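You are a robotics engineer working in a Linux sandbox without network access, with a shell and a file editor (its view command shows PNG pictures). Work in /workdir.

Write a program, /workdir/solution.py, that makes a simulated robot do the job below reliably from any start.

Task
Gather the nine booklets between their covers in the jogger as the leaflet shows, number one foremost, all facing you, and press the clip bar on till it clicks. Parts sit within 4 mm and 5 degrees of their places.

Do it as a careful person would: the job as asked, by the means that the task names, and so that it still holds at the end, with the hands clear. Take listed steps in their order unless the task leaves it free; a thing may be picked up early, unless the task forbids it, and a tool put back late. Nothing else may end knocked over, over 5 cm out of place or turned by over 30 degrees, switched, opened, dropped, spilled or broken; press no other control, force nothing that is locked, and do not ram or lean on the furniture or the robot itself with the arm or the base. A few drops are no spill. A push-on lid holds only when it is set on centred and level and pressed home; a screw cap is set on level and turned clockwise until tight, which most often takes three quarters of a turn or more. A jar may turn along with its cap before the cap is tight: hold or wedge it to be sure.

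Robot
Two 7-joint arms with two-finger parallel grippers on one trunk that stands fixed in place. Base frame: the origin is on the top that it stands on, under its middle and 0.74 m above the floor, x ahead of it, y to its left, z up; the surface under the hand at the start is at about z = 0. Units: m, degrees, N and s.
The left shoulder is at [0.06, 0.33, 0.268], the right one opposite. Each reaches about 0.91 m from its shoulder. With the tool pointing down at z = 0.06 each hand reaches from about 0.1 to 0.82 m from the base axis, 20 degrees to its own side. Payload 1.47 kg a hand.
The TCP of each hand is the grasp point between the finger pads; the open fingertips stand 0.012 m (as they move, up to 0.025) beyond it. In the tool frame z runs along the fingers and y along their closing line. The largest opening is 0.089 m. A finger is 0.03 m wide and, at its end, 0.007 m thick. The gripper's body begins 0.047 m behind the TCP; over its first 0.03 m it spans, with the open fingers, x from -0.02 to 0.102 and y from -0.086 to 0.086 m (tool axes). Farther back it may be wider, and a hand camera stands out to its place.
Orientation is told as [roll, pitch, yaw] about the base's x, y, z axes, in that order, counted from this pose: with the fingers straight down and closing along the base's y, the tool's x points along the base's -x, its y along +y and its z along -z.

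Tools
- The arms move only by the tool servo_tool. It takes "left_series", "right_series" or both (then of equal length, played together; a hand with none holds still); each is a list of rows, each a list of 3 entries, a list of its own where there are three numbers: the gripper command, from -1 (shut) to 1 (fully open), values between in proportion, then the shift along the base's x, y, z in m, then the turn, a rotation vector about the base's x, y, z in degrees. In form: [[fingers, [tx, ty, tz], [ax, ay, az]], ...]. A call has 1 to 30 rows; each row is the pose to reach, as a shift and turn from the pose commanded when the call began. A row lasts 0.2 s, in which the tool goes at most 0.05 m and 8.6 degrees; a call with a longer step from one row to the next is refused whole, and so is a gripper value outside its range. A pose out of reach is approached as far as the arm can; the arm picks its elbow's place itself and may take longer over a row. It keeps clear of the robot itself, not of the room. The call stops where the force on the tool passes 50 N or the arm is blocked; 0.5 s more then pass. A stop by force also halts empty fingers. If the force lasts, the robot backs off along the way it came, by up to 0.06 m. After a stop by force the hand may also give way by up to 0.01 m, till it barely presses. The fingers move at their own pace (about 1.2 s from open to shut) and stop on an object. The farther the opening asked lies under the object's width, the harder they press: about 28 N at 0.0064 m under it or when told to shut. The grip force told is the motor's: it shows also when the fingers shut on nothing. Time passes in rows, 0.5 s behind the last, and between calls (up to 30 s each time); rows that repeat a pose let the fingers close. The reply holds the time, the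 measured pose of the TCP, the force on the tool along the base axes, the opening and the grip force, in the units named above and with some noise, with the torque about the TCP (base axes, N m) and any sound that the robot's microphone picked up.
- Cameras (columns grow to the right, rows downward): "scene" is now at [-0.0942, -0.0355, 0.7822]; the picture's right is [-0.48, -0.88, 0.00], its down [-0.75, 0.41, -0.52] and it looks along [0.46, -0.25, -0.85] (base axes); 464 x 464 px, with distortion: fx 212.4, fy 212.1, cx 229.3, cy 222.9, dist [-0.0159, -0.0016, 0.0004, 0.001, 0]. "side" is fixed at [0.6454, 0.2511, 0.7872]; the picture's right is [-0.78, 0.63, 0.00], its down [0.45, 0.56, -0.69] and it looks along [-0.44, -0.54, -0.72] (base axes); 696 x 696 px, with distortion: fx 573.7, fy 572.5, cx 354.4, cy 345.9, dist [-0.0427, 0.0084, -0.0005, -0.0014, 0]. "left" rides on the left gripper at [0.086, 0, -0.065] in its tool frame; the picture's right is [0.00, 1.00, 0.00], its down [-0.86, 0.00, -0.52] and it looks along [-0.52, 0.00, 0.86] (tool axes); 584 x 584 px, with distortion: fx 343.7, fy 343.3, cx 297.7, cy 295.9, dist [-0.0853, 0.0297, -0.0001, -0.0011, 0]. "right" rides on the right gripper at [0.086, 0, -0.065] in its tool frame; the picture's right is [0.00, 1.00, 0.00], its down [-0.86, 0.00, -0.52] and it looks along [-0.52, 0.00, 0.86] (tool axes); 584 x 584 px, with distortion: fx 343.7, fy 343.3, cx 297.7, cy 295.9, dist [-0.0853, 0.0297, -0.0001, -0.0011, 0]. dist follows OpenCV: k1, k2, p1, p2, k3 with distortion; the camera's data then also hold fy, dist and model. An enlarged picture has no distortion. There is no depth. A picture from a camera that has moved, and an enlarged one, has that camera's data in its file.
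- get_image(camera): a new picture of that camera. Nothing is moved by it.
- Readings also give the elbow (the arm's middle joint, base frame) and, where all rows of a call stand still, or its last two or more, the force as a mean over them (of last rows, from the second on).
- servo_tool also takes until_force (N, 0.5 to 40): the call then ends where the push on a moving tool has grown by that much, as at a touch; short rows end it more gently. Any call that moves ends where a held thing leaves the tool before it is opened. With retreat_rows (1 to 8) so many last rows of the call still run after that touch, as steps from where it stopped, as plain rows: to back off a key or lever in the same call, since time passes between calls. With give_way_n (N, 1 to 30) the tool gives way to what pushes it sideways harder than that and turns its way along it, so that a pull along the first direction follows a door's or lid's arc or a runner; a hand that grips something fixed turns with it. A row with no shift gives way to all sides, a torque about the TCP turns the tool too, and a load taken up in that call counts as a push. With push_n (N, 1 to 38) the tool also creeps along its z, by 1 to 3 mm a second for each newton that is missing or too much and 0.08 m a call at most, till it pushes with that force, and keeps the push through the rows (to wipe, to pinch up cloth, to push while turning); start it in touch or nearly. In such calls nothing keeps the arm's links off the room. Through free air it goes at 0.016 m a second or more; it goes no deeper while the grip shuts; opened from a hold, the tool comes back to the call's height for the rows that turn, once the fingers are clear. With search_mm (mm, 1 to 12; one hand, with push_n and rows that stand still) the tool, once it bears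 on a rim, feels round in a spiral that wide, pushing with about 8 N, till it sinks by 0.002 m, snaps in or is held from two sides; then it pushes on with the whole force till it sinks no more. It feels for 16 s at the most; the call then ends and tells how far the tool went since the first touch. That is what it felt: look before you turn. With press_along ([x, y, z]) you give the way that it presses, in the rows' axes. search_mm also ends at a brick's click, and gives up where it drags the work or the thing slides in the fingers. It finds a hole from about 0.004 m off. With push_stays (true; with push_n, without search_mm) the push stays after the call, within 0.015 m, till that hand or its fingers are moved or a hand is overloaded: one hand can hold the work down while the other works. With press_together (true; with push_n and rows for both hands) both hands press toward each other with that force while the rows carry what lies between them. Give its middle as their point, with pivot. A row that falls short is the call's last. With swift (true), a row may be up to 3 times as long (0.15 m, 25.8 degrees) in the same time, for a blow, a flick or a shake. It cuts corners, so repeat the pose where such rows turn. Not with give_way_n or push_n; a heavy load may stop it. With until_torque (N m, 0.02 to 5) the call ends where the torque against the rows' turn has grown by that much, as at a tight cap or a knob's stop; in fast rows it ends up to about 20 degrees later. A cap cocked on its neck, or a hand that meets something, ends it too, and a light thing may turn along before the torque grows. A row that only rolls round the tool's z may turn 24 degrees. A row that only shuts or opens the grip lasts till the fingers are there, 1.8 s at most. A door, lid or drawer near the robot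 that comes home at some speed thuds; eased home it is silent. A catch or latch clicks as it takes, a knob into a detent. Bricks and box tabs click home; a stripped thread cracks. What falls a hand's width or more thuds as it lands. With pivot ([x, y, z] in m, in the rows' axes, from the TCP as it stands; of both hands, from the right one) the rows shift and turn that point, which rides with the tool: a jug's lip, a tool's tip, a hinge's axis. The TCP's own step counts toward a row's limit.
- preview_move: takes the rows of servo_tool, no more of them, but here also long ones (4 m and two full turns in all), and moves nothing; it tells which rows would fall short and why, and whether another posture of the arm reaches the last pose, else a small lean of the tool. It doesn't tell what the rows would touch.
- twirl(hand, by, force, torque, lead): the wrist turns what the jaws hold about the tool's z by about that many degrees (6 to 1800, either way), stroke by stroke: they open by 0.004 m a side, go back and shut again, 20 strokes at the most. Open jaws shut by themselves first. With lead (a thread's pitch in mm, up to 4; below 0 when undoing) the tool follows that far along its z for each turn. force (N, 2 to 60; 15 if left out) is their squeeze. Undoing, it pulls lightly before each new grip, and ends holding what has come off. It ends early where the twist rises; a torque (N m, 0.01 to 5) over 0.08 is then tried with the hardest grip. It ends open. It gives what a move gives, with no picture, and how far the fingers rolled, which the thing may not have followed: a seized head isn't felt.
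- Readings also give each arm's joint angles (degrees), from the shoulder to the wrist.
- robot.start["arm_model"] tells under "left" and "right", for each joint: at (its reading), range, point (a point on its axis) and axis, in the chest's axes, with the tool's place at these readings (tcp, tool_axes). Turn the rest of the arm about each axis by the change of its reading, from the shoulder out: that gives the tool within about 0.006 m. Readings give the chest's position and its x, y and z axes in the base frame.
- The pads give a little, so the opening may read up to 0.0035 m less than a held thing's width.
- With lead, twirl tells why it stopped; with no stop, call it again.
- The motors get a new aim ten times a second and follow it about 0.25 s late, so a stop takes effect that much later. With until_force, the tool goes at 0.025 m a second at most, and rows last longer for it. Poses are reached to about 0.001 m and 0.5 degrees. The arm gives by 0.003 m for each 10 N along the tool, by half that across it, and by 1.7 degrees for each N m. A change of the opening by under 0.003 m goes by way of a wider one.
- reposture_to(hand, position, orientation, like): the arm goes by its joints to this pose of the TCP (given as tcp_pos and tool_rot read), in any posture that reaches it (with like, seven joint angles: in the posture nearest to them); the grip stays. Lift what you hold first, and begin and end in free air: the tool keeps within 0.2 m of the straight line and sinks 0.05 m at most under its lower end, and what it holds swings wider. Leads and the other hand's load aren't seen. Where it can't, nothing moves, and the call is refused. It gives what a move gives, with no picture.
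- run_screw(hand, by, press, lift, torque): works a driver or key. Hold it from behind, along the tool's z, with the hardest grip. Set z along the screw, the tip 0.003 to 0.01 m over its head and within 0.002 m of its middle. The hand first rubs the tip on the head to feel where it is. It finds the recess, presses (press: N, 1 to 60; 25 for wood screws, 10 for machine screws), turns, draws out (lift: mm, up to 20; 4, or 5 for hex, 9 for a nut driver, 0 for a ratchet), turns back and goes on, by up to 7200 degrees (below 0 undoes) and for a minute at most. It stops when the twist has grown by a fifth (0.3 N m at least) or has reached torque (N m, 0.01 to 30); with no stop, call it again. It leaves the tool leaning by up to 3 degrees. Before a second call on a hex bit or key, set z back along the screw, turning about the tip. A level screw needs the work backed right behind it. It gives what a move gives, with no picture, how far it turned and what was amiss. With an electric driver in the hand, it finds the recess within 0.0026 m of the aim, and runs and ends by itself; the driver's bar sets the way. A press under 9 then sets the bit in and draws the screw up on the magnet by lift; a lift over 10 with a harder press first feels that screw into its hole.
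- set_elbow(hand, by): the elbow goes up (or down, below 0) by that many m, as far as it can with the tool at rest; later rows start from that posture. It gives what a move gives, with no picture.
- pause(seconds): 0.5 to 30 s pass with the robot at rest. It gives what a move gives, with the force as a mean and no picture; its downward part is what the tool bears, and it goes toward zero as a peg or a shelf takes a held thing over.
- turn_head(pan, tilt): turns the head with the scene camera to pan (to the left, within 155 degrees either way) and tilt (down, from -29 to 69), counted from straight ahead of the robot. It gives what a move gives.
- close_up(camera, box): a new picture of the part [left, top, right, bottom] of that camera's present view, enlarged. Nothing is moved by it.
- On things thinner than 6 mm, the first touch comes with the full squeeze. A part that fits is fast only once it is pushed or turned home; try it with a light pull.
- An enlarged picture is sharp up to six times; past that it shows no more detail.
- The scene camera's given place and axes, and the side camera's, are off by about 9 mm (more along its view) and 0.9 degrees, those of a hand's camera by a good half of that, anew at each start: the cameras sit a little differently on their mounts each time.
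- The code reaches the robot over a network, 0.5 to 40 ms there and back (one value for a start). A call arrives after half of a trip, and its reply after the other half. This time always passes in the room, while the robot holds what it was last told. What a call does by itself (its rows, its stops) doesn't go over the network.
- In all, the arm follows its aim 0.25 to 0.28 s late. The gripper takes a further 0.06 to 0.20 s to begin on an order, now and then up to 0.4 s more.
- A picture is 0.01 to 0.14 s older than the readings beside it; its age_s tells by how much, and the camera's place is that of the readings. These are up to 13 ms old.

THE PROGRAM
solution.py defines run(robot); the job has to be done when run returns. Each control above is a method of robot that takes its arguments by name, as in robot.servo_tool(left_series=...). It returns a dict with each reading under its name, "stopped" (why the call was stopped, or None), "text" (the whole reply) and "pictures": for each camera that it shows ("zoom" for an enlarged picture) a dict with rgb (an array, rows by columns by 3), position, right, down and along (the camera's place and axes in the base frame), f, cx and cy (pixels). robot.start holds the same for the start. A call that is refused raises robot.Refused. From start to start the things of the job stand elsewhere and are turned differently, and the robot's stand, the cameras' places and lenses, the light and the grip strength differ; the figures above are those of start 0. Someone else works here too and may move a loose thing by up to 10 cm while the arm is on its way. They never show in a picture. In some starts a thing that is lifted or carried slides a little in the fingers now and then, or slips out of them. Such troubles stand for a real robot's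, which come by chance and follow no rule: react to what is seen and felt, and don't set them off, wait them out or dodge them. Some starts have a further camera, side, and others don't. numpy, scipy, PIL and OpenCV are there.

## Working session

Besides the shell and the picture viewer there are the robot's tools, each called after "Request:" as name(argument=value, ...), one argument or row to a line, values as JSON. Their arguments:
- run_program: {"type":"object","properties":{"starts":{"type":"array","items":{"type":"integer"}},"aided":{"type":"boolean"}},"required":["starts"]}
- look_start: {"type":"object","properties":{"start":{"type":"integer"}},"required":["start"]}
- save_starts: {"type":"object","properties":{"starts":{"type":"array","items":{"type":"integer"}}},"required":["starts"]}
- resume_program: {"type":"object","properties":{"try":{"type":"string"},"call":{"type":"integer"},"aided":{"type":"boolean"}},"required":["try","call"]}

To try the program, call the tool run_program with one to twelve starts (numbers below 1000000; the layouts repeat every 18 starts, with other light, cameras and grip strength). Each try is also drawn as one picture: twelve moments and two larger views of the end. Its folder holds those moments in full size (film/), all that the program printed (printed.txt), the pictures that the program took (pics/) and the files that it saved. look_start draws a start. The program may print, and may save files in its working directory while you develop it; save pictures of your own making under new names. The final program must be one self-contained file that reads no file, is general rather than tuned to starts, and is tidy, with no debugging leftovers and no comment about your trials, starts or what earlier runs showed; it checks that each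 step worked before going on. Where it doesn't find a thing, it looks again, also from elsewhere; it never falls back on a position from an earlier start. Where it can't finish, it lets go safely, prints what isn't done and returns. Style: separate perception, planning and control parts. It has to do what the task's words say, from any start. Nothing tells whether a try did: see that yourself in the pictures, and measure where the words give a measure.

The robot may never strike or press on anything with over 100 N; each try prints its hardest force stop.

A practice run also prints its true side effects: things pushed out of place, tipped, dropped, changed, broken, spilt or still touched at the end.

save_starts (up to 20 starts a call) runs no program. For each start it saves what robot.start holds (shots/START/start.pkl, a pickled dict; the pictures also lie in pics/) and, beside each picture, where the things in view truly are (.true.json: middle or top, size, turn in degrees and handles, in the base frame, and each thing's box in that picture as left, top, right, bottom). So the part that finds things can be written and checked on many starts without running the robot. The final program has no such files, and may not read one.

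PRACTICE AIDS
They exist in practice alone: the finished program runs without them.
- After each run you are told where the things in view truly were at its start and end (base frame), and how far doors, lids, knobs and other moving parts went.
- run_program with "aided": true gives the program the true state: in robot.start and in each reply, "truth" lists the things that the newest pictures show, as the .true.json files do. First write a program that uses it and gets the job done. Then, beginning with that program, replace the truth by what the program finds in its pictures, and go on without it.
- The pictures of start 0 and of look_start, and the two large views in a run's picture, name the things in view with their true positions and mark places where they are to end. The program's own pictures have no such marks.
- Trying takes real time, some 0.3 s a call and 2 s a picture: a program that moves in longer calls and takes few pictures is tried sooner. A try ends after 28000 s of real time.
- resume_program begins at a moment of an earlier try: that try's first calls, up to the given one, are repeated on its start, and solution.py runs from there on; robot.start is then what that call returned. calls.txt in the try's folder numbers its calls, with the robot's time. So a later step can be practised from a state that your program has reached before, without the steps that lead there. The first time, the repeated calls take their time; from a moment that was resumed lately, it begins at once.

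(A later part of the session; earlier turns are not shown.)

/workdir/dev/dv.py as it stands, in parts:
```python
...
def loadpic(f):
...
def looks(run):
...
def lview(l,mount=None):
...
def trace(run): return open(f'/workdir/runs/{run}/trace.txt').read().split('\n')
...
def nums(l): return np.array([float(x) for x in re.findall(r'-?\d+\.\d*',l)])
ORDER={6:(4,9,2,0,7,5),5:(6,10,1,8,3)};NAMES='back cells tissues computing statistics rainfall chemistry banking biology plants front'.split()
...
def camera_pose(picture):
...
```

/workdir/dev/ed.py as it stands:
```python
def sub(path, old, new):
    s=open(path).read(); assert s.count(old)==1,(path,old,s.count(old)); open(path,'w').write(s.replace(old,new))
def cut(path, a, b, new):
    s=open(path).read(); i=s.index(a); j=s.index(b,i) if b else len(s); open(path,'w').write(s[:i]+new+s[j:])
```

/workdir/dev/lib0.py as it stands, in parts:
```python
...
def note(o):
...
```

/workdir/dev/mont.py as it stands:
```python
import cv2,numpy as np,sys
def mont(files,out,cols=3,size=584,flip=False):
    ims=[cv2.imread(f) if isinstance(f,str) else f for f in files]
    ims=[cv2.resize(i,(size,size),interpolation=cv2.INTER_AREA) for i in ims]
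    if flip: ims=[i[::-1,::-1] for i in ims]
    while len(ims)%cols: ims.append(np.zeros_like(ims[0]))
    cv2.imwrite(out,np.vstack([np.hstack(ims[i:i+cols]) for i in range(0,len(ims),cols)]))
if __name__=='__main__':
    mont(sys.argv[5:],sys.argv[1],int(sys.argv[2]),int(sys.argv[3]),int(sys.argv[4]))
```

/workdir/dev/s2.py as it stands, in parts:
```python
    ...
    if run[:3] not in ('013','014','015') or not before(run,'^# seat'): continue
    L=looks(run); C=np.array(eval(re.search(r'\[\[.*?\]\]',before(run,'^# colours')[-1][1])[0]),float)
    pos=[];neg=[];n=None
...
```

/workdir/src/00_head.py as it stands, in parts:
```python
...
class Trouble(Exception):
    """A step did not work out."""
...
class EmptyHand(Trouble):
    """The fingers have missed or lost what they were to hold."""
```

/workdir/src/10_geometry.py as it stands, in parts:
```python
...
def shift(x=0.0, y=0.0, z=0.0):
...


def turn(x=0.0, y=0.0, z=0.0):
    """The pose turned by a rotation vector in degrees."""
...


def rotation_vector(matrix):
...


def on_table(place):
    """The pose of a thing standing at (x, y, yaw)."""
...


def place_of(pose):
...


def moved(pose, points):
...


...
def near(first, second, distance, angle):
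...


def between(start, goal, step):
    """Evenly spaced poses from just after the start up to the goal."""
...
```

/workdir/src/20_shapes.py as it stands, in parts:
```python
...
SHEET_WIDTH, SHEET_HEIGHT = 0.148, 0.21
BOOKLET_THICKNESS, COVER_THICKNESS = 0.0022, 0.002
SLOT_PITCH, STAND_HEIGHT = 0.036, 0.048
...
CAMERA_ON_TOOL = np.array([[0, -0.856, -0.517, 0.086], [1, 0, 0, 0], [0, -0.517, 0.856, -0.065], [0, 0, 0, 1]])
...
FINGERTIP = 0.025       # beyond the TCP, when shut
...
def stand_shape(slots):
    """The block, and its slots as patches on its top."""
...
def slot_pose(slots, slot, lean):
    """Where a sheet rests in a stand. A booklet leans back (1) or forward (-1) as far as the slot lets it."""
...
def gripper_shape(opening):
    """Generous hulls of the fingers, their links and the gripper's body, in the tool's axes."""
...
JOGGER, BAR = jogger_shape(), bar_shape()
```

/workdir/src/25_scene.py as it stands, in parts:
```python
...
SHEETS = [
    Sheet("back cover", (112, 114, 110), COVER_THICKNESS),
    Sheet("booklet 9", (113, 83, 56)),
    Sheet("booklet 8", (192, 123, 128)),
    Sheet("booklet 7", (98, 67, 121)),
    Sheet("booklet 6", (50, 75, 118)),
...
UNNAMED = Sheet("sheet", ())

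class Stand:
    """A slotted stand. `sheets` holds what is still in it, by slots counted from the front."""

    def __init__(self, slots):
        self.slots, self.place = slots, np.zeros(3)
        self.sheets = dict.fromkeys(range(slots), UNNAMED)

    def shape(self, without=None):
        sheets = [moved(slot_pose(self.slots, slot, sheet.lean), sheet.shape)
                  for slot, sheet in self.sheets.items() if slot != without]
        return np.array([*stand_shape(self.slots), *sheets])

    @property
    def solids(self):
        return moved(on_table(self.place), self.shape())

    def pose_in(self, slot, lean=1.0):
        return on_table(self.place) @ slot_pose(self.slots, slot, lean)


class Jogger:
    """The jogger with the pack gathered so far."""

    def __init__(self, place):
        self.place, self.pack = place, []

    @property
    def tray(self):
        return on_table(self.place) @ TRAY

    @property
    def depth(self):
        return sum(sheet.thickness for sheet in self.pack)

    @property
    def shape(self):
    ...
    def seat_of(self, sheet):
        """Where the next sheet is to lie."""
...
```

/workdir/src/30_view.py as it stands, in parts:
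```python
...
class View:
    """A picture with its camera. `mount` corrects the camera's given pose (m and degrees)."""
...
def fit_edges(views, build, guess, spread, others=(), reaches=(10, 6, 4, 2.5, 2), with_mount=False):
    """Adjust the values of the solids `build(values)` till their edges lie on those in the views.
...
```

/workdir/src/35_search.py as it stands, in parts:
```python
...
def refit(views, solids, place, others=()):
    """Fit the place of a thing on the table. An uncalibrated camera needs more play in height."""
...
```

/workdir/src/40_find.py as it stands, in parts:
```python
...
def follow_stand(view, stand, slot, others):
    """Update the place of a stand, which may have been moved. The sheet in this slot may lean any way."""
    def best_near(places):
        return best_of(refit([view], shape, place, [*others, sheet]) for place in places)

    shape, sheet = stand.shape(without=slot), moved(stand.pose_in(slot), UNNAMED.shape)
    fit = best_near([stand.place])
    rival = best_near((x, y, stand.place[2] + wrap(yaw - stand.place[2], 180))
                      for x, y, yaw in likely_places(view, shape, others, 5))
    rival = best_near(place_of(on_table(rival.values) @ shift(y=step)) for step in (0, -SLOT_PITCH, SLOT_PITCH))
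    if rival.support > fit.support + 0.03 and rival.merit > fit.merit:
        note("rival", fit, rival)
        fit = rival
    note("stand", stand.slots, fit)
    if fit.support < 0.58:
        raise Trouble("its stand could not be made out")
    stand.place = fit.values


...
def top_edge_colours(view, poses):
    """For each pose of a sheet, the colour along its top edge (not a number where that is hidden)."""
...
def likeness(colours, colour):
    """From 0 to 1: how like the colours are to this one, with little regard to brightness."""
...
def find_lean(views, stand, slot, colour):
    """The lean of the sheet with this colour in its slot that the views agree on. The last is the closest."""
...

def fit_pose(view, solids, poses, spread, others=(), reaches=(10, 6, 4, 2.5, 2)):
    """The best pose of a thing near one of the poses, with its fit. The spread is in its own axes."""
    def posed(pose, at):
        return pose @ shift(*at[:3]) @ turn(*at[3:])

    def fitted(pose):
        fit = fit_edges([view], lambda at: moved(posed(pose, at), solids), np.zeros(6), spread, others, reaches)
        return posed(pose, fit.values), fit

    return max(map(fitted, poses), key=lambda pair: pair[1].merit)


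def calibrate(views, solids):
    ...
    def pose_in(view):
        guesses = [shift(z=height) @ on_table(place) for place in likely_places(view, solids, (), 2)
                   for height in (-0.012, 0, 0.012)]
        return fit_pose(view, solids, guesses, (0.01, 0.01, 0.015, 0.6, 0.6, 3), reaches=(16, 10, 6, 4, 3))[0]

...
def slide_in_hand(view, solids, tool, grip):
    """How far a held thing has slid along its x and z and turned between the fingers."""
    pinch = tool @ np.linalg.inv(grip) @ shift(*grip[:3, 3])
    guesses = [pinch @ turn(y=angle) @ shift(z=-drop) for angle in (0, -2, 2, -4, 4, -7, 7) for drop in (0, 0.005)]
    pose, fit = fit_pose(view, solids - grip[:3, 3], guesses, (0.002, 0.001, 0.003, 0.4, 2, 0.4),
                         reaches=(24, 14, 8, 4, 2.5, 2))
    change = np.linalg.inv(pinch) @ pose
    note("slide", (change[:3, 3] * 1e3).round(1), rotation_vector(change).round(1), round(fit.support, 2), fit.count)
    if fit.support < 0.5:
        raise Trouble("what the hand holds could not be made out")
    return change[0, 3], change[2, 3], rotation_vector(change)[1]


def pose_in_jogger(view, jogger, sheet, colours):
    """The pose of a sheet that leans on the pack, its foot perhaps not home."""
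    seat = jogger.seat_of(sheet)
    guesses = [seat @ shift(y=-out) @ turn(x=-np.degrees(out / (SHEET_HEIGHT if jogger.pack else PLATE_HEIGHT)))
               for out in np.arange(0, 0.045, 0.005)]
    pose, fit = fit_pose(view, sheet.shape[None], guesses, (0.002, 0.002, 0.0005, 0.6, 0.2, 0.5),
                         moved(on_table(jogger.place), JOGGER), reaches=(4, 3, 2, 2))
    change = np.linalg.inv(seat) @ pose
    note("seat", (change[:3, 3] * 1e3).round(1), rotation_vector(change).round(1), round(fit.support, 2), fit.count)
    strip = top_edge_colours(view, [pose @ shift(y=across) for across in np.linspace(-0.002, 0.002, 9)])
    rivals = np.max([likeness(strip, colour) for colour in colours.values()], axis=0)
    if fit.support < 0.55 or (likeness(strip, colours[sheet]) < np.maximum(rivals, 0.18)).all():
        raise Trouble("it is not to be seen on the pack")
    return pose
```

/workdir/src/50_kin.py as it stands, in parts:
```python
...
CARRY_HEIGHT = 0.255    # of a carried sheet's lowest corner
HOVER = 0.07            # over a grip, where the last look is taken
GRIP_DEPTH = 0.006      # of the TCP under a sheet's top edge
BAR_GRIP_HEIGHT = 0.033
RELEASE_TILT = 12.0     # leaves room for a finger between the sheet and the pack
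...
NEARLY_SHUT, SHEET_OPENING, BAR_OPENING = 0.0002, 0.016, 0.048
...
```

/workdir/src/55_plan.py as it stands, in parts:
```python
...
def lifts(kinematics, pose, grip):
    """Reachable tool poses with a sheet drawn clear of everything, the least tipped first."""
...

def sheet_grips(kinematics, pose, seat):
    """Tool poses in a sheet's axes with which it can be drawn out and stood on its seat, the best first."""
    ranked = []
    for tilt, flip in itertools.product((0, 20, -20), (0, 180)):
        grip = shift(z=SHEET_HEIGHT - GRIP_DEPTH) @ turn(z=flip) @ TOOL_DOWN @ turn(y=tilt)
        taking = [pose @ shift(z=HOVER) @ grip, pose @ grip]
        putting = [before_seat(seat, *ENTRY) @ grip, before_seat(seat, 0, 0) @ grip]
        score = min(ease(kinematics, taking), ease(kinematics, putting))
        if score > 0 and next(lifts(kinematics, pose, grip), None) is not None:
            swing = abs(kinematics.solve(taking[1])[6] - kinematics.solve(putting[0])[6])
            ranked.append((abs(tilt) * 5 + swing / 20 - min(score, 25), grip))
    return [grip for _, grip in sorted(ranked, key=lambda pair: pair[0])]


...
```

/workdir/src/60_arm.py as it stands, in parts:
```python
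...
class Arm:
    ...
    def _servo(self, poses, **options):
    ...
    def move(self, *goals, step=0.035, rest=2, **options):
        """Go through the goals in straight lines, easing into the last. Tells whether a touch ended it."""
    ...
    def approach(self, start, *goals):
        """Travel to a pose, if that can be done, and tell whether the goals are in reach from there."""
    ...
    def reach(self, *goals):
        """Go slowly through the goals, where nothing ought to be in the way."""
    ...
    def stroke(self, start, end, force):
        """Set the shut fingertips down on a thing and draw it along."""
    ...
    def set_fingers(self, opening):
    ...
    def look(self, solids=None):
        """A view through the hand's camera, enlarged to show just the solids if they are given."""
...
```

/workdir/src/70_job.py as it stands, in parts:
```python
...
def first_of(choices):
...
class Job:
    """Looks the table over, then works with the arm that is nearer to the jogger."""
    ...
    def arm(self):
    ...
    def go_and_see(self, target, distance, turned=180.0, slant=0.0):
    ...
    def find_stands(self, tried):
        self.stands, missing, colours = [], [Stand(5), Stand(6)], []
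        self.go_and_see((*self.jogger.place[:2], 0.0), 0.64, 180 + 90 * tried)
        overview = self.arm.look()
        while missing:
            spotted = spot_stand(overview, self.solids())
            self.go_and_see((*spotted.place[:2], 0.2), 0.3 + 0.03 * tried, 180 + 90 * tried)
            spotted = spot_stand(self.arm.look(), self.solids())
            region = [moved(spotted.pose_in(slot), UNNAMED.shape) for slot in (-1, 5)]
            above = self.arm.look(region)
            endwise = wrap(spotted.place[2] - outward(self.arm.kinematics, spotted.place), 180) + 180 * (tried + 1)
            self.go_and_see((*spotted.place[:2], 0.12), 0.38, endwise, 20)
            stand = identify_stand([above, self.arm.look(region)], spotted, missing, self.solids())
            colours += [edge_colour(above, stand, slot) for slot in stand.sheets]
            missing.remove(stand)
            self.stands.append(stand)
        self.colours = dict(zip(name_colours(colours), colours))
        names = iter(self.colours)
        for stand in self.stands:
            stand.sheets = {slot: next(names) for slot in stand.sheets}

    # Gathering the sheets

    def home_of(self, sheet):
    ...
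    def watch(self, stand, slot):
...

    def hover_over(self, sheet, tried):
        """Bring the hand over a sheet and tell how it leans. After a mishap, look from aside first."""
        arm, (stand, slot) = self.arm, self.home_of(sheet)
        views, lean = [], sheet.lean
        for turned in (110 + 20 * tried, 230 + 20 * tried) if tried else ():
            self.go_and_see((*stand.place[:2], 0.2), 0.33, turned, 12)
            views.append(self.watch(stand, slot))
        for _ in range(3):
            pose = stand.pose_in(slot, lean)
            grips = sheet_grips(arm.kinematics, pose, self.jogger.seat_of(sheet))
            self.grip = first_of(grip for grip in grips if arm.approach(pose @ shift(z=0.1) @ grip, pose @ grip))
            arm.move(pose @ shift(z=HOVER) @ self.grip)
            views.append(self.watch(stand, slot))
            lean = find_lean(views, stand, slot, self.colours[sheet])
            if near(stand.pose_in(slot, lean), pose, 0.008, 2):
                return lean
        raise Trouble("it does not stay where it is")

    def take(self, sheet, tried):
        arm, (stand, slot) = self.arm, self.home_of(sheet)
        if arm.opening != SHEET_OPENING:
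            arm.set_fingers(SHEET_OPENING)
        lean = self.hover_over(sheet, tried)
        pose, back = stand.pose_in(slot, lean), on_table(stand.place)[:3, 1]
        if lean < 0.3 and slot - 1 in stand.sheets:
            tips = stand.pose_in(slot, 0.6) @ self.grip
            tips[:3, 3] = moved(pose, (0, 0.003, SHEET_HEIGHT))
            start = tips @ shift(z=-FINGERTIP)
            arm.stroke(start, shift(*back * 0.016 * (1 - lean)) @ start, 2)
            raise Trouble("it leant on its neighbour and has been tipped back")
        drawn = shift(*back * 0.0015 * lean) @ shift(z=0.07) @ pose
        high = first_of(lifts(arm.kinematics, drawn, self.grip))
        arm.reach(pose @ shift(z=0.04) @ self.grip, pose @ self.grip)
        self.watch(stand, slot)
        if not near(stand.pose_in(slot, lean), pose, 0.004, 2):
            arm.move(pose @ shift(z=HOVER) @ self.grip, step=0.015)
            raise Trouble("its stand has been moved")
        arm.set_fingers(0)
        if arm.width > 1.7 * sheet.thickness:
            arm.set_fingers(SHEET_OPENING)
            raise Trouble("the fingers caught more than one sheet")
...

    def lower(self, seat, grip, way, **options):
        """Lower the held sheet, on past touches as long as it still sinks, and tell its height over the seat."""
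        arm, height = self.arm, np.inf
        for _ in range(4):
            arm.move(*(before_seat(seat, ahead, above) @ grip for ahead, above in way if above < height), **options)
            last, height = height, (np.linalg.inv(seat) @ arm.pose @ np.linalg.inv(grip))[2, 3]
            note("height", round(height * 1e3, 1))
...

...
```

```bash
cd /workdir && cat > /tmp/e.py <<'EOF'
exec(open('dev/ed.py').read())
p='src/25_scene.py'
cut(p,'class Stand:','class Jogger:','''class Stand:
    """A slotted stand. `sheets` holds what is still on it, by slots counted from the front.

    `leans` tells how they rest in their slots, `strays` the poses of those that stand on the block instead.
    """

    def __init__(self, slots):
        self.slots, self.place = slots, np.zeros(3)
        self.sheets = dict.fromkeys(range(slots), UNNAMED)
        self.leans, self.strays = np.ones(slots), {}

    def rest_of(self, slot):
        return self.strays.get(slot, slot_pose(self.slots, slot, self.leans[slot]))

    def shape(self, without=None):
        sheets = [moved(self.rest_of(slot), sheet.shape) for slot, sheet in self.sheets.items() if slot != without]
        return np.array([*stand_shape(self.slots), *sheets])

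    @property
    def solids(self):
        return moved(on_table(self.place), self.shape())

    def pose_of(self, slot):
        return on_table(self.place) @ self.rest_of(slot)

    def pose_in(self, slot, lean=1.0):
        return on_table(self.place) @ slot_pose(self.slots, slot, lean)

    def crowds(self, slot):
        """Whether a sheet in this slot leaves no room for a finger between itself and the one in front."""
        slotted = self.sheets.keys() - self.strays.keys()
        return {slot - 1, slot} <= slotted and self.leans[slot - 1] - self.leans[slot] > 0.7


''')
p='src/40_find.py'
sub(p,"moved(stand.pose_in(slot), UNNAMED.shape)","moved(stand.pose_of(slot), UNNAMED.shape)")
sub(p,"def fit_pose(view, solids,","def fit_pose(views, solids,")
sub(p,"fit = fit_edges([view], lambda at: moved(posed","fit = fit_edges(views, lambda at: moved(posed")
sub(p,"return fit_pose(view, solids, guesses","return fit_pose([view], solids, guesses")
sub(p,"fit_pose(view, solids - grip","fit_pose([view], solids - grip")
sub(p,"fit_pose(view, sheet.shape[None]","fit_pose([view], sheet.shape[None]")
sub(p,'''def pose_in_jogger(view''','''def shows(view, sheet, pose, colours):
    """Whether the top edge of a sheet in this pose has this sheet's colour rather than another's."""
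    strip = top_edge_colours(view, [pose @ shift(y=across) for across in np.linspace(-0.002, 0.002, 9)])
    rivals = np.max([likeness(strip, colour) for colour in colours.values()], axis=0)
    return (likeness(strip, colours[sheet]) >= np.maximum(rivals, 0.18)).any()


def find_stray(views, stand, slot, colours):
    """The pose, in the stand's axes, of a sheet that stands on the block and leans on a neighbour, or None."""
    sheet, base, guesses = stand.sheets[slot], on_table(stand.place), []
    for other in stand.sheets.keys() & {slot - 2, slot - 1, slot + 1, slot + 2}:
        lean = np.sign(other - slot)
        _, prop, top = moved(slot_pose(stand.slots, other, lean), (0, -lean * sheet.thickness, SHEET_HEIGHT))
        guesses += [base @ shift(0, prop - (top - STAND_HEIGHT) * np.tan(np.radians(tilt)), STAND_HEIGHT) @ turn(-tilt)
                    for tilt in lean * np.arange(8, 36, 3)]
    if not guesses:
        return None
    pose, fit = fit_pose(views, sheet.shape[None], guesses, (0.005, 0.005, 0.003, 2, 0.3, 2))
    note("stray", (np.linalg.inv(base) @ pose)[:3, 3], rotation_vector(np.linalg.inv(base) @ pose).round(1), round(fit.support, 2), fit.count, shows(views[-1], sheet, pose, colours))
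    return np.linalg.inv(base) @ pose if fit.support > 0.65 and shows(views[-1], sheet, pose, colours) else None


def locate_sheet(views, stand, slot, colours):
    """Update how a sheet rests on its stand. It takes several views to tell that it is out of its slot."""
    stand.strays.pop(slot, None)
    stray = find_stray(views, stand, slot, colours) if len(views) > 1 else None
    if stray is None:
        stand.leans[slot] = find_lean(views, stand, slot, colours[stand.sheets[slot]])
    else:
        stand.strays[slot] = stray


def survey_stand(views, stand, slot, colours, others):
    """Update a stand after a mishap, in which either its sheets have shifted or the whole of it."""
    leans, stand.strays = stand.leans.copy(), {}
    for each in stand.sheets:
        with suppress(Trouble):
            locate_sheet(views, stand, each, colours)
    note("survey", stand.leans, list(stand.strays), refit(views, stand.shape(), stand.place, others))
    if refit(views, stand.shape(), stand.place, others).support < 0.62:
        stand.leans, stand.strays = leans, {}
    follow_stand(views[-1], stand, slot, others)


def pose_in_jogger(view''')
sub(p,'''    strip = top_edge_colours(view, [pose @ shift(y=across) for across in np.linspace(-0.002, 0.002, 9)])
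    rivals = np.max([likeness(strip, colour) for colour in colours.values()], axis=0)
    if fit.support < 0.55 or (likeness(strip, colours[sheet]) < np.maximum(rivals, 0.18)).all():
''','''    if fit.support < 0.55 or not shows(view, sheet, pose, colours):
''')
p='src/50_kin.py'
sub(p,"BAR_GRIP_HEIGHT =","SHALLOW_DEPTH = -0.012  # the same, where only the fingertips have room\nBAR_GRIP_HEIGHT =")
p='src/55_plan.py'
sub(p,"def sheet_grips(kinematics, pose, seat):","def sheet_grips(kinematics, pose, seat, depth):")
sub(p,"SHEET_HEIGHT - GRIP_DEPTH) @ turn(z=flip)","SHEET_HEIGHT - depth) @ turn(z=flip)")
p='src/70_job.py'
sub(p,"""            stand.sheets = {slot: next(names) for slot in stand.sheets}
""","""            stand.sheets = {slot: next(names) for slot in stand.sheets}
            stand.leans[:] = [sheet.lean for sheet in stand.sheets.values()]
""")
cut(p,'    def hover_over(self','    def lower(self','''    def hover_over(self, sheet, tried):
        """Bring the hand over a sheet and tell its pose. After a mishap, look the stand over from aside first."""
        arm, (stand, slot), views = self.arm, self.home_of(sheet), []
        if tried or stand.strays:
            for turned in (110, 230):
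                self.go_and_see((*stand.place[:2], 0.2), 0.33, turned + 20 * tried, 12)
                views.append(arm.look())
            survey_stand(views, stand, slot, self.colours, self.solids(but=stand))
        for _ in range(3):
            pose, depth = stand.pose_of(slot), SHALLOW_DEPTH if slot in stand.strays else GRIP_DEPTH
            grips = sheet_grips(arm.kinematics, pose, self.jogger.seat_of(sheet), depth)
            self.grip = first_of(grip for grip in grips if arm.approach(pose @ shift(z=0.1) @ grip, pose @ grip))
            arm.move(pose @ shift(z=HOVER) @ self.grip)
            views.append(self.watch(stand, slot))
            locate_sheet(views, stand, slot, self.colours)
            if near(stand.pose_of(slot), pose, 0.008, 2):
                return stand.pose_of(slot)
        raise Trouble("it does not stay where it is")

    def tip_back(self, stand, slot):
        tips = stand.pose_in(slot, 0.6) @ self.grip
        tips[:3, 3] = moved(stand.pose_of(slot), (0, 0.003, SHEET_HEIGHT))
        start, way = tips @ shift(z=-FINGERTIP), on_table(stand.place)[:3, 1] * 0.016 * (1 - stand.leans[slot])
        self.arm.stroke(start, shift(*way) @ start, 2)

    def take(self, sheet, tried):
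        arm, (stand, slot) = self.arm, self.home_of(sheet)
        if arm.opening != SHEET_OPENING:
            arm.set_fingers(SHEET_OPENING)
        pose = self.hover_over(sheet, tried)
        for crowding in filter(stand.crowds, (slot, slot + 1)):
            self.tip_back(stand, crowding)
            raise Trouble("it stood against its neighbour and the two have been parted")
        drawn = shift(*pose[:2, 2] * 0.008, 0.08) @ pose
        high = first_of(lifts(arm.kinematics, drawn, self.grip))
        arm.reach(pose @ shift(z=0.04) @ self.grip, pose @ self.grip)
        self.watch(stand, slot)
        if not near(stand.pose_of(slot), pose, 0.004, 2):
            arm.move(pose @ shift(z=HOVER) @ self.grip, step=0.015)
            raise Trouble("its stand has been moved")
        arm.set_fingers(0)
        if arm.width > 1.7 * sheet.thickness:
            arm.set_fingers(SHEET_OPENING)
            raise Trouble("the fingers caught more than one sheet")
        self.way_back = [high, drawn @ self.grip, pose @ self.grip]
        arm.move(*between(arm.aim, drawn @ self.grip, 0.012), high, step=0.025, rest=0)

''')
EOF
python3 /tmp/e.py; grep -n "class Jogger\|def lower" src/*.py
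cat > dev/inject4.py <<'EOF'


_take = Job.take
_done = set()
_DROPS = {'back cover': -1, 'booklet 9': 1, 'booklet 8': 1, 'booklet 7': -1, 'booklet 6': 1, 'booklet 5': -1, 'booklet 2': -1}
def take(self, sheet, tried):
    _take(self, sheet, tried)
    if sheet.name in _DROPS and sheet.name not in _done:
        _done.add(sheet.name); way = _DROPS[sheet.name]; print('inject', sheet.name)
        if sheet.name in ('back cover', 'booklet 9', 'booklet 8') and self.jogger.place[0] > 0.33: way = -way
        stand, slot = self.home_of(sheet); arm = self.arm
        pose = stand.pose_in(slot, 0) @ shift(0, -0.005 * way if sheet.name != 'booklet 8' else 0.006 * way, 0.046) @ turn(x=-3 * way)
        arm.move(shift(z=0.2) @ pose @ self.grip, pose @ self.grip, step=0.02)
        arm.opening = 0.016
        arm._servo([arm.aim] + [shift(z=z) @ arm.aim for z in (0.005, 0.02, 0.045, 0.07, 0.1)])
        raise EmptyHand('dropped')
Job.take = take
EOF
./build.sh dev/inject4.py
```

```text
src/25_scene.py:69:class Jogger:
src/70_job.py:165:    def lower(self, seat, grip, way, **options):
1522 solution.py
```

Request:
run_program(
  starts=[961,1759],
  aided=true,
)

```text
start 961: the program ran to its end; ended at 947 s after 458 calls; force stops 0; side effects: none; picture: runs/022_start961/film.png
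truly, at the start (base frame, m): paper jogger middle [0.318, -0.188, 0.082], turned -75.0 degrees; back cover middle [0.37, -0.43, 0.113], turned -83.0 degrees; cells booklet middle [0.307, 0.072, 0.113], turned -98.0 degrees; tissues booklet middle [0.333, -0.434, 0.113], turned -83.0 degrees; computing booklet middle [0.378, 0.062, 0.113], turned -98.0 degrees; statistics booklet middle [0.262, -0.443, 0.113], turned -83.0 degrees; rainfall booklet middle [0.441, -0.421, 0.113], turned -83.0 degrees; chemistry booklet middle [0.236, 0.083, 0.113], turned -98.0 degrees; banking booklet middle [0.405, -0.425, 0.113], turned -83.0 degrees; biology booklet middle [0.343, 0.067, 0.113], turned -98.0 degrees; plants booklet middle [0.298, -0.439, 0.113], turned -83.0 degrees; front cover middle [0.272, 0.077, 0.113], turned -98.0 degrees; clip bar middle [0.109, -0.162, 0.011], turned -97.0 degrees; leaflet middle [0.57, -0.069, 0.133], turned -95.0 degrees; long slotted stand middle [0.343, -0.433, 0.024], turned -83.0 degrees; short slotted stand middle [0.299, 0.073, 0.024], turned -98.0 degrees
truly, at the end (base frame, m): paper jogger middle [0.318, -0.188, 0.082], turned -75.0 degrees; back cover middle [0.343, -0.181, 0.121], turned -75.0 degrees; cells booklet middle [0.341, -0.181, 0.122], turned -75.0 degrees; tissues booklet middle [0.339, -0.182, 0.122], turned -75.0 degrees; computing booklet middle [0.337, -0.182, 0.123], turned -75.0 degrees; statistics booklet middle [0.335, -0.182, 0.124], turned -75.0 degrees; rainfall booklet middle [0.333, -0.184, 0.125], turned -75.0 degrees; chemistry booklet middle [0.331, -0.184, 0.125], turned -75.0 degrees; banking booklet middle [0.329, -0.184, 0.126], turned -75.0 degrees; biology booklet middle [0.327,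 -0.185, 0.127], turned -75.0 degrees; plants booklet middle [0.325, -0.186, 0.128], turned -75.0 degrees; front cover middle [0.323, -0.186, 0.128], turned -75.0 degrees; clip bar middle [0.365, -0.175, 0.215], turned -75.0 degrees; leaflet middle [0.57, -0.069, 0.133], turned -95.0 degrees; short slotted stand middle [0.299, 0.073, 0.024], turned -98.0 degrees; long slotted stand middle [0.343, -0.433, 0.024], turned -83.0 degrees
inject back cover
back cover: dropped
back cover: the fingers are empty
inject booklet 9
booklet 9: dropped
booklet 9: it stood against its neighbour and the two have been parted
booklet 8: it stood against its neighbour and the two have been parted
inject booklet 8
booklet 8: dropped
inject booklet 7
booklet 7: dropped
booklet 6: it stood against its neighbour and the two have been parted
inject booklet 6
booklet 6: dropped
inject booklet 5
booklet 5: dropped
booklet 3: the fingers are empty
inject booklet 2
booklet 2: dropped
Done: the pack is gathered and clipped.

start 1759: the program ran to its end; ended at 1018 s after 498 calls; force stops 0; side effects: none; picture: runs/022_start1759/film.png
truly, at the start (base frame, m): paper jogger middle [0.353, -0.2, 0.082], turned -77.0 degrees; back cover middle [0.329, -0.444, 0.113], turned -79.0 degrees; cells booklet middle [0.325, 0.028, 0.113], turned -97.0 degrees; tissues booklet middle [0.294, -0.451, 0.113], turned -79.0 degrees; computing booklet middle [0.396, 0.019, 0.113], turned -97.0 degrees; statistics booklet middle [0.223, -0.465, 0.113], turned -79.0 degrees; rainfall booklet middle [0.4, -0.431, 0.113], turned -79.0 degrees; chemistry booklet middle [0.253, 0.037, 0.113], turned -97.0 degrees; banking booklet middle [0.364, -0.438, 0.113], turned -79.0 degrees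; biology booklet middle [0.36, 0.024, 0.113], turned -97.0 degrees; plants booklet middle [0.258, -0.458, 0.113], turned -79.0 degrees; front cover middle [0.289, 0.032, 0.113], turned -97.0 degrees; clip bar middle [0.199, -0.22, 0.011], turned -89.0 degrees; short slotted stand middle [0.317, 0.029, 0.024], turned -97.0 degrees; leaflet middle [0.657, -0.152, 0.133], turned -85.0 degrees; long slotted stand middle [0.303, -0.449, 0.024], turned -79.0 degrees
truly, at the end (base frame, m): paper jogger middle [0.353, -0.2, 0.082], turned -77.0 degrees; back cover middle [0.378, -0.194, 0.121], turned -76.0 degrees; cells booklet middle [0.376, -0.195, 0.122], turned -77.0 degrees; tissues booklet middle [0.374, -0.195, 0.122], turned -77.0 degrees; computing booklet middle [0.372, -0.196, 0.123], turned -77.0 degrees; statistics booklet middle [0.37, -0.196, 0.124], turned -77.0 degrees; rainfall booklet middle [0.368, -0.197, 0.125], turned -77.0 degrees; chemistry booklet middle [0.366, -0.197, 0.125], turned -77.0 degrees; banking booklet middle [0.364, -0.197, 0.126], turned -77.0 degrees; biology booklet middle [0.362, -0.198, 0.127], turned -77.0 degrees; plants booklet middle [0.36, -0.199, 0.128], turned -77.0 degrees; front cover middle [0.358, -0.199, 0.128], turned -77.0 degrees; clip bar middle [0.4, -0.189, 0.216], turned -76.0 degrees; leaflet middle [0.657, -0.152, 0.133], turned -85.0 degrees; short slotted stand middle [0.316, 0.029, 0.024], turned -97.0 degrees; long slotted stand middle [0.303, -0.449, 0.024], turned -79.0 degrees
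inject back cover
back cover: dropped
back cover: it does not stay where it is
back cover: it stood against its neighbour and the two have been parted
inject booklet 9
booklet 9: dropped
inject booklet 8
booklet 8: dropped
booklet 8: it is not to be seen in its slot
booklet 8: it is not to be seen in its slot
booklet 8: it is not to be seen in its slot
booklet 8: it is not to be seen in its slot
booklet 8: it does not stay where it is
inject booklet 7
booklet 7: dropped
booklet 6: it stood against its neighbour and the two have been parted
inject booklet 6
booklet 6: dropped
inject booklet 5
booklet 5: dropped
inject booklet 2
booklet 2: dropped
Done: the pack is gathered and clipped.
```

```bash
cd /workdir && cp keep/solution_019.py solution.py; for r in 022_start961 022_start1759; do echo == $r; grep "^# stray" runs/$r/trace.txt | awk '$NF=="True"{print $(NF-2)}' | sort -n | tr '\n' ' '; echo; done; awk '/inject back cover/,/== booklet 9/' runs/022_start1759/trace.txt | grep -E "^#" | grep -v "False$" | grep -v "^# lean" | cut -c1-150 | head -14;  awk '/inject booklet 8/,/== booklet 7/' runs/022_start1759/trace.txt | grep -E "^#|get_im" | grep -v "False$" | grep -v "^# lean" | cut -c1-150 | head -60
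```

```text
== 022_start961
0.58 0.61 0.61 0.63 0.64 0.85 0.86 0.86 0.87 0.9 0.93 0.95 0.96 
== 022_start1759
0.56 0.58 0.65 0.68 0.7 0.71 0.82 0.86 0.88 0.9 0.91 0.97 0.98 0.99 
#! inject back cover
#! back cover: dropped
# == back cover
# survey [ 1.01  1.01  0.99 -0.92  0.98  1.  ] [] Fit(values=array([  0.3039,  -0.4496, -79.0413]), support=0.8613477924089853, count=1291)
# stand 6 Fit(values=array([  0.3038,  -0.4489, -79.0568]), support=0.8782287822878229, count=542)
# stand 6 Fit(values=array([  0.3032,  -0.4492, -79.0115]), support=0.9861563517915309, count=1228)
# stray [-0.0005  0.0524  0.0453] [-6.4  0.   0.1] 0.68 544 True
# stand 6 Fit(values=array([  0.3036,  -0.4489, -79.0692]), support=0.9122807017543859, count=912)
# stand 6 Fit(values=array([  0.3032,  -0.4491, -79.0519]), support=0.9853181076672104, count=1226)
# stray [-0.0006  0.0522  0.046 ] [-6.3  0.1  0.1] 0.65 1010 True
#! back cover: it does not stay where it is
# == back cover
# stray [0.0003 0.0148 0.0446] [-25.2  -0.   -0.2] 0.71 280 True
# survey [ 1.01  1.01  0.99 -0.94  0.99  1.01] [3] Fit(values=array([  0.3035,  -0.4493, -79.0386]), support=0.784799316823228, count=1171)
#! inject booklet 8
#! booklet 8: dropped
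# == booklet 8
161 get_image {'camera': 'right'} 
164 get_image {'camera': 'right'} 
# survey [1.01 1.03 1.01 0.84 0.99 1.  ] [] Fit(values=array([  0.304 ,  -0.4494, -79.0902]), support=0.6516393442622951, count=1220)
# stand 6 Fit(values=array([  0.304 ,  -0.449 , -79.0999]), support=0.7164461247637051, count=529)
168 get_image {'camera': 'right'} 
# stand 6 Fit(values=array([  0.3039,  -0.4496, -79.0756]), support=0.8219735503560529, count=983)
#! booklet 8: it is not to be seen in its slot
# == booklet 8
172 get_image {'camera': 'right'} 
175 get_image {'camera': 'right'} 
# survey [0.98 1.03 1.01 0.84 0.97 0.98] [] Fit(values=array([  0.304 ,  -0.4491, -79.0526]), support=0.6857610474631751, count=1222)
# stand 6 Fit(values=array([  0.3038,  -0.4493, -79.068 ]), support=0.6760299625468165, count=534)
179 get_image {'camera': 'right'} 
# rival Fit(values=array([  0.3036,  -0.4497, -79.1704]), support=0.7181467181467182, count=1036) Fit(values=array([  0.3046,  -0.4495, -79.102 ]), su
# stand 6 Fit(values=array([  0.3046,  -0.4495, -79.102 ]), support=0.8305905130687319, count=1033)
#! booklet 8: it is not to be seen in its slot
# == booklet 8
183 get_image {'camera': 'right'} 
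186 get_image {'camera': 'right'} 
# survey [0.97 1.03 1.01 0.84 0.98 0.96] [] Fit(values=array([  0.304 ,  -0.4493, -79.1244]), support=0.6845528455284553, count=1230)
# stand 6 Fit(values=array([  0.3039,  -0.4493, -79.13  ]), support=0.7523277467411545, count=537)
190 get_image {'camera': 'right'} 
# stand 6 Fit(values=array([  0.3047,  -0.4497, -79.0895]), support=0.823076923076923, count=1040)
#! booklet 8: it is not to be seen in its slot
# == booklet 8
194 get_image {'camera': 'right'} 
197 get_image {'camera': 'right'} 
# survey [0.96 1.03 1.01 0.84 0.97 0.95] [] Fit(values=array([  0.304 ,  -0.4492, -79.1061]), support=0.6185397867104184, count=1219)
# stand 6 Fit(values=array([  0.3038,  -0.4493, -79.105 ]), support=0.7344632768361582, count=531)
201 get_image {'camera': 'right'} 
# stand 6 Fit(values=array([  0.3045,  -0.4497, -79.125 ]), support=0.8389912706110573, count=1031)
#! booklet 8: it is not to be seen in its slot
# == booklet 8
205 get_image {'camera': 'right'} 
208 get_image {'camera': 'right'} 
# survey [ 0.96  1.03 -1.2   0.84  0.97  0.95] [] Fit(values=array([  0.3036,  -0.4493, -79.1089]), support=0.7680672268907563, count=1190)
# stand 6 Fit(values=array([  0.3033,  -0.4494, -79.0886]), support=0.8658088235294118, count=544)
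212 get_image {'camera': 'right'} 
# rival Fit(values=array([  0.3033,  -0.4492, -79.046 ]), support=0.7918326693227091, count=1004) Fit(values=array([  0.3033,  -0.4492, -79.0288]), su
# stand 6 Fit(values=array([  0.3033,  -0.4492, -79.0288]), support=0.8534396809571286, count=1003)
216 get_image {'camera': 'right'} 
# stand 6 Fit(values=array([  0.3037,  -0.4496, -78.9859]), support=0.7480314960629921, count=1016)
220 get_image {'camera': 'right'} 
# stand 6 Fit(values=array([  0.303 ,  -0.449 , -78.9832]), support=0.8732125834127741, count=1049)
#! booklet 8: it does not stay where it is
# == booklet 8
224 get_image {'camera': 'right'} 
227 get_image {'camera': 'right'} 
# stray [-0.0007 -0.0214  0.0488] [15.9  0.  -0.1] 0.99 245 True
# survey [ 0.96  1.03 -0.63  0.84  1.    1.01] [2] Fit(values=array([  0.3036,  -0.4493, -79.0965]), support=0.8165399239543726, count=1052)
# stand 6 Fit(values=array([  0.3034,  -0.4497, -78.9785]), support=0.7282051282051282, count=390)
231 get_image {'camera': 'right'} 
# stand 6 Fit(values=array([  0.3044,  -0.4494, -79.0845]), support=0.7641509433962265, count=848)
# stray [-0.0011 -0.0248  0.0495] [15.2  0.  -0. ] 0.9 425 True
233 get_image {'camera': 'right'} 
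# stand 6 Fit(values=array([  0.3044,  -0.4499, -79.0912]), support=0.7858974358974359, count=780)
# height 40.0
```

```bash
cd /workdir && cat > /tmp/e.py <<'EOF'
exec(open('dev/ed.py').read())
p='src/40_find.py'
cut(p,'def find_stray(','def locate_sheet(','''def find_stray(views, stand, slot, colours):
    """The pose, in the stand's axes, of a sheet that stands on the block and leans on a neighbour, or None."""
    sheet, base = stand.sheets[slot], on_table(stand.place)
    fits = [fit_pose(views, sheet.shape[None], [base @ guess], (0.005, 0.005, 0.003, 2, 0.3, 2))
            for guess in stand.propped_poses(slot)]
    for pose, fit in sorted(fits, key=lambda pair: -pair[1].merit):
        if fit.support > STRAY and shows(views[-1], sheet, pose, colours):
            note("stray", (np.linalg.inv(base) @ pose)[:3, 3], rotation_vector(np.linalg.inv(base) @ pose).round(1), round(fit.support, 2), fit.count)
            return np.linalg.inv(base) @ pose
    return None


''')
p='src/25_scene.py'
sub(p,'    def crowds(','''    def propped_poses(self, slot):
        """Poses in which a sheet that has missed this slot may lean on the top of a neighbour."""
        for other in self.sheets.keys() & {slot - 2, slot - 1, slot + 1, slot + 2}:
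            lean = np.sign(other - slot)
            _, prop, top = moved(slot_pose(self.slots, other, lean), (0, -lean * BOOKLET_THICKNESS, SHEET_HEIGHT))
            for tilt in lean * np.arange(11, 36, 2):
                yield shift(0, prop - (top - STAND_HEIGHT) * np.tan(np.radians(tilt)), STAND_HEIGHT) @ turn(x=-tilt)

    def crowds(''')
EOF
python3 /tmp/e.py; cat > dev/f2.py <<'EOF'
import dv
from dv import *
from multiprocessing import Pool
cv2.setNumThreads(1)
dv.STRAY=.5
def cases(run):
    L=looks(run);out=[];ns=[];name=None
    for l in trace(run):
        if l.startswith('# colours'): cols=dict(zip(SHEETS,np.array(eval(l[10:l.index(']]')+2]),float)))
        if l.startswith('# == '): ns=[];name=l[5:];sv=False
        if re.match(r'\d+ get_image',l): ns.append(int(l.split()[0]))
        if l.startswith('# survey'): sv=True
        if l.startswith('# stand') and name and sv and len(ns)<=3:
            i=[s.name for s in SHEETS].index(name);k=int(l.split()[2]);s=Stand(k);s.place=nums(l)[:3]
            s.sheets={j:SHEETS[o] for j,o in enumerate(ORDER[k]) if o>=i}
            for slot in (s.sheets if len(ns)==2 else [ORDER[k].index(i)]):
                out.append((run,[L[n] for n in ns],s,slot,cols,NAMES[ORDER[k][slot]]))
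    return out
def go(i):
    run,ls,s,slot,cols,nm=C[i];notes=[];dv.note=lambda *a:notes.append(a)
    t0=time.process_time();p=find_stray([lview(l) for l in ls],s,slot,cols);dt=time.process_time()-t0
    t=next((l['T'][nm] for l in ls if nm in l['T']),None)
    real=bool(t and t['centre'][2]>.12)
    err=None if p is None or not t else ((moved(on_table(s.place)@p,(0,0,.105))-t['centre'])*1e3).round(0)
    return run[4:],ls[-1]['n'],len(ls),nm,real,notes[-1][3] if notes else 0,err,round(dt,1)
C=[c for r in sys.argv[1:] for c in cases(r)]
with Pool(os.cpu_count()) as P: R=P.map(go,range(len(C)))
print('real',[(r[1],r[5],None if r[6] is None else int(abs(r[6]).max())) for r in R if r[4]])
print('false',sorted([(r[5],r[1],r[3][:4]) for r in R if not r[4] and r[5]])[::-1], len(R), max(r[7] for r in R))
EOF
cd dev; nproc; time OMP_NUM_THREADS=1 OPENBLAS_NUM_THREADS=1 python3 f2.py 022_start961 022_start1759
```

```text
2
real [(170, 0.86, 1), (174, 0.89, 2), (202, 0.96, 0), (206, 0.96, 1), (290, 0.9, 2), (294, 0.85, 1), (382, 0.86, 1), (386, 0.93, 1), (132, 0.86, 1), (136, 0.91, 1), (164, 0, None), (168, 0, None), (175, 0, None), (179, 0, None), (186, 0, None), (190, 0, None), (197, 0, None), (201, 0, None), (208, 0, None), (212, 0, None), (227, 0.99, 1), (231, 0.92, 2), (265, 0.98, 1), (269, 0.97, 0), (422, 0.88, 2), (426, 0.84, 0)]
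false [(0.71, 75, 'back'), (0.7, 96, 'back'), (0.66, 56, 'back'), (0.65, 76, 'back'), (0.62, 104, 'cell'), (0.62, 72, 'back'), (0.62, 56, 'back'), (0.6, 121, 'cell'), (0.58, 60, 'back'), (0.56, 60, 'back'), (0.55, 125, 'cell'), (0.55, 79, 'back')] 178 1.8
real	0m55.537s
user	1m46.726s
sys	0m0.583s
```

```bash
cd /workdir/dev && python3 - <<'EOF'
from dv import *
L=looks('022_start1759')
for n in (164,168,212,220,227):
    print(n,[(k,L[n]['T'][k]['centre'],L[n]['T'][k]['tilt'],L[n]['T'][k]['foot_top_z']) for k in ('tissues','plants','statistics') if k in L[n]['T']])
W=np.hstack([cv2.resize(cv2.imread(L[n]['file']),(450,450)) for n in (164,168,212)]);cv2.imwrite('/tmp/a.png',W)
EOF
cmp ../solution.py ../keep/solution_019.py
```

```text
164 [('tissues', [0.274, -0.455, 0.153], 3, [0.048, 0.258]), ('plants', [0.258, -0.458, 0.113], 5, [0.008, 0.217]), ('statistics', [0.223, -0.465, 0.113], 5, [0.008, 0.217])]
168 [('tissues', [0.274, -0.455, 0.153], 3, [0.048, 0.258]), ('plants', [0.258, -0.458, 0.113], 5, [0.008, 0.217]), ('statistics', [0.223, -0.465, 0.113], 5, [0.008, 0.217])]
212 [('tissues', [0.274, -0.455, 0.153], 3, [0.048, 0.258]), ('plants', [0.258, -0.458, 0.113], 6, [0.008, 0.217]), ('statistics', [0.223, -0.465, 0.113], 5, [0.008, 0.217])]
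220 [('tissues', [0.274, -0.455, 0.153], 3, [0.048, 0.258]), ('plants', [0.259, -0.458, 0.113], 6, [0.008, 0.217]), ('statistics', [0.223, -0.465, 0.113], 5, [0.008, 0.217])]
227 [('tissues', [0.253, -0.459, 0.15], 15, [0.048, 0.251]), ('plants', [0.243, -0.461, 0.113], 5, [0.008, 0.217]), ('statistics', [0.222, -0.465, 0.113], 5, [0.008, 0.217])]
```

View /tmp/a.png

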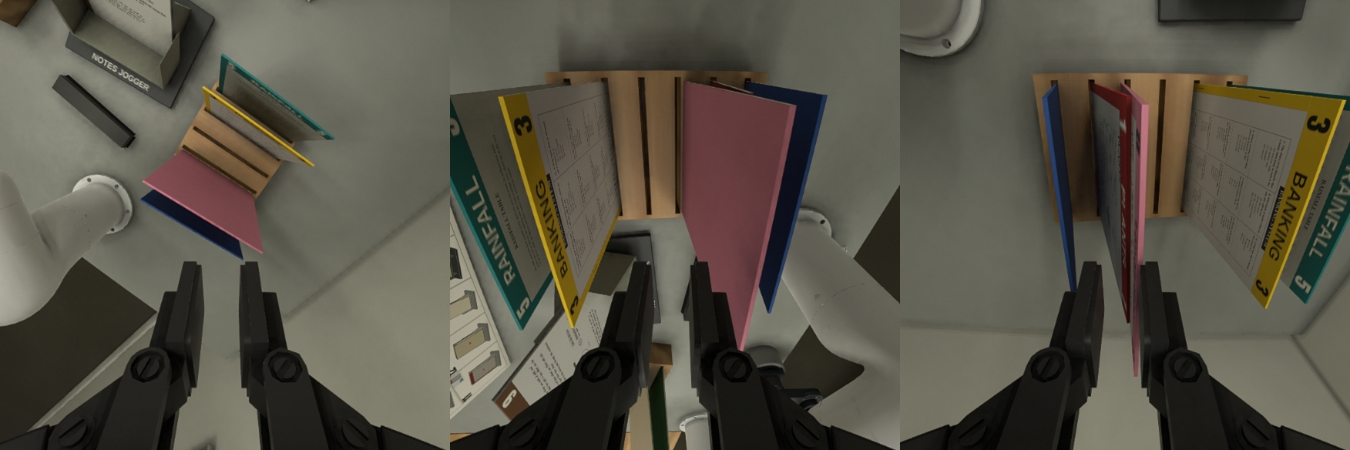

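```bash
cd /workdir && cat > /tmp/e.py <<'EOF'
exec(open('dev/ed.py').read())
p='src/25_scene.py'
cut(p,'    def propped_poses(','    def crowds(','''    def propped_poses(self, slot):
        """Poses in which a sheet that has missed this slot may lean on a neighbour, which gives way if pushed hard."""
        for other, tilt in itertools.product(self.sheets.keys() & {slot - 2, slot - 1, slot + 1, slot + 2},
                                             range(1, 36, 2)):
            way = np.sign(other - slot)
            neighbour = slot_pose(self.slots, other, way if tilt > 10 else -way)
            _, prop, top = moved(neighbour, (0, -way * BOOKLET_THICKNESS, SHEET_HEIGHT))
            foot = prop - way * (top - STAND_HEIGHT) * np.tan(np.radians(tilt))
            yield shift(0, foot, STAND_HEIGHT) @ turn(x=-way * tilt)

''')
sub('src/50_kin.py','HOVER = 0.07 ','HOVER = 0.08 ')
EOF
python3 /tmp/e.py; cd dev; OMP_NUM_THREADS=1 OPENBLAS_NUM_THREADS=1 python3 f2.py 022_start961 022_start1759
cat > f3.py <<'EOF'
from dv import *
mount=list(looks('022_start961').values())[-1]['mount']
d='../runs/019_start961/pics/'
given=camera_pose(loadpic(list(looks('022_start961').values())[-1]['file']));l=list(looks('022_start961').values())[-1]
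rel=np.linalg.inv(given)@l['pose']
def V(n,w):
    p=loadpic(d+f'{n}_right.png');T=camera_pose(p)@rel
    return View(p,T@CAMERA_ON_TOOL,mount,moved(T,gripper_shape(w))),T
true=on_table((.109,-.162,-97))
for n in (264,270,272):
    v,T=V(n,.048);print(n,'tcp',moved(np.linalg.inv(true),T[:3,3])*1e3)
    R={}
    for a in np.linspace(-.008,.008,17):
        f=refit([v],BAR,place_of(true@shift(a)));R[round(moved(np.linalg.inv(true),(*f.values[:2],0))[0]*1e3)]=(round(f.support,2),int(f.merit))
    print(R)
v,T=V(277,.0285);T0=V(272,.048)[1]
grip=np.linalg.inv(true)@T0;print(grip[:3,3]);grip[:2,3]=0
slide_in_hand(v,BAR,T,grip)
EOF
python3 f3.py
```

```text
real [(170, 0.86, 1), (174, 0.89, 2), (202, 0.96, 0), (206, 0.96, 1), (290, 0.9, 2), (294, 0.85, 1), (382, 0.86, 1), (386, 0.93, 1), (132, 0.86, 1), (136, 0.91, 1), (164, 0.97, 2), (168, 0.92, 1), (175, 0.99, 1), (179, 0.94, 1), (186, 0.97, 2), (190, 0.94, 1), (197, 0.99, 1), (201, 0.93, 1), (208, 1.0, 1), (212, 0.89, 1), (227, 0.99, 1), (231, 0.92, 2), (265, 0.98, 1), (269, 0.97, 0), (422, 0.88, 2), (426, 0.84, 0)]
false [(0.74, 72, 'back'), (0.73, 257, 'bank'), (0.71, 75, 'plan'), (0.71, 75, 'back'), (0.71, 72, 'bank'), (0.7, 175, 'bank'), (0.7, 96, 'bank'), (0.7, 96, 'back'), (0.7, 72, 'tiss'), (0.69, 265, 'fron'), (0.69, 96, 'plan'), (0.69, 56, 'bank'), (0.68, 164, 'bank'), (0.67, 75, 'bank'), (0.66, 96, 'tiss'), (0.66, 60, 'back'), (0.66, 56, 'back'), (0.65, 76, 'back'), (0.64, 304, 'bank'), (0.64, 224, 'bank'), (0.64, 170, 'plan'), (0.64, 60, 'back'), (0.63, 320, 'bank'), (0.62, 104, 'cell'), (0.62, 96, 'stat'), (0.62, 56, 'back'), (0.61, 287, 'bank'), (0.6, 249, 'fron'), (0.6, 121, 'cell'), (0.6, 75, 'stat'), (0.59, 374, 'fron'), (0.59, 320, 'stat'), (0.59, 125, 'cell'), (0.57, 316, 'chem'), (0.57, 186, 'bank'), (0.57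, 108, 'cell'), (0.55, 241, 'bank'), (0.55, 202, 'chem'), (0.55, 175, 'stat'), (0.55, 79, 'back'), (0.54, 312, 'chem'), (0.54, 257, 'stat'), (0.54, 186, 'stat'), (0.53, 104, 'chem'), (0.53, 100, 'back'), (0.53, 56, 'tiss'), (0.52, 208, 'stat'), (0.52, 154, 'bank')] 178 2.8
264 tcp [ 16.9445  52.488  458.843 ]
{0: (0.84, 75)}
270 tcp [ -0.3818  -0.9167 103.4585]
{-6: (0.79, 169), -8: (0.85, 186), -4: (0.78, 180), -1: (0.75, 165), 2: (0.71, 141), 3: (0.7, 130), 4: (0.69, 126), 8: (0.62, 77)}
272 tcp [-5.3486  0.8958 33.7723]
{-8: (0.4, -67), -6: (0.52, 11), -3: (0.42, -52), -1: (0.71, 130), 0: (0.81, 188), 1: (0.57, 41), 3: (0.48, -12), 7: (0.46, -24), 9: (0.56, 33)}
[-0.0053  0.0009  0.0338]
slide [-1.2  0.1  0.9] [ 0.  -1.3 -0.3] 0.57 302
```

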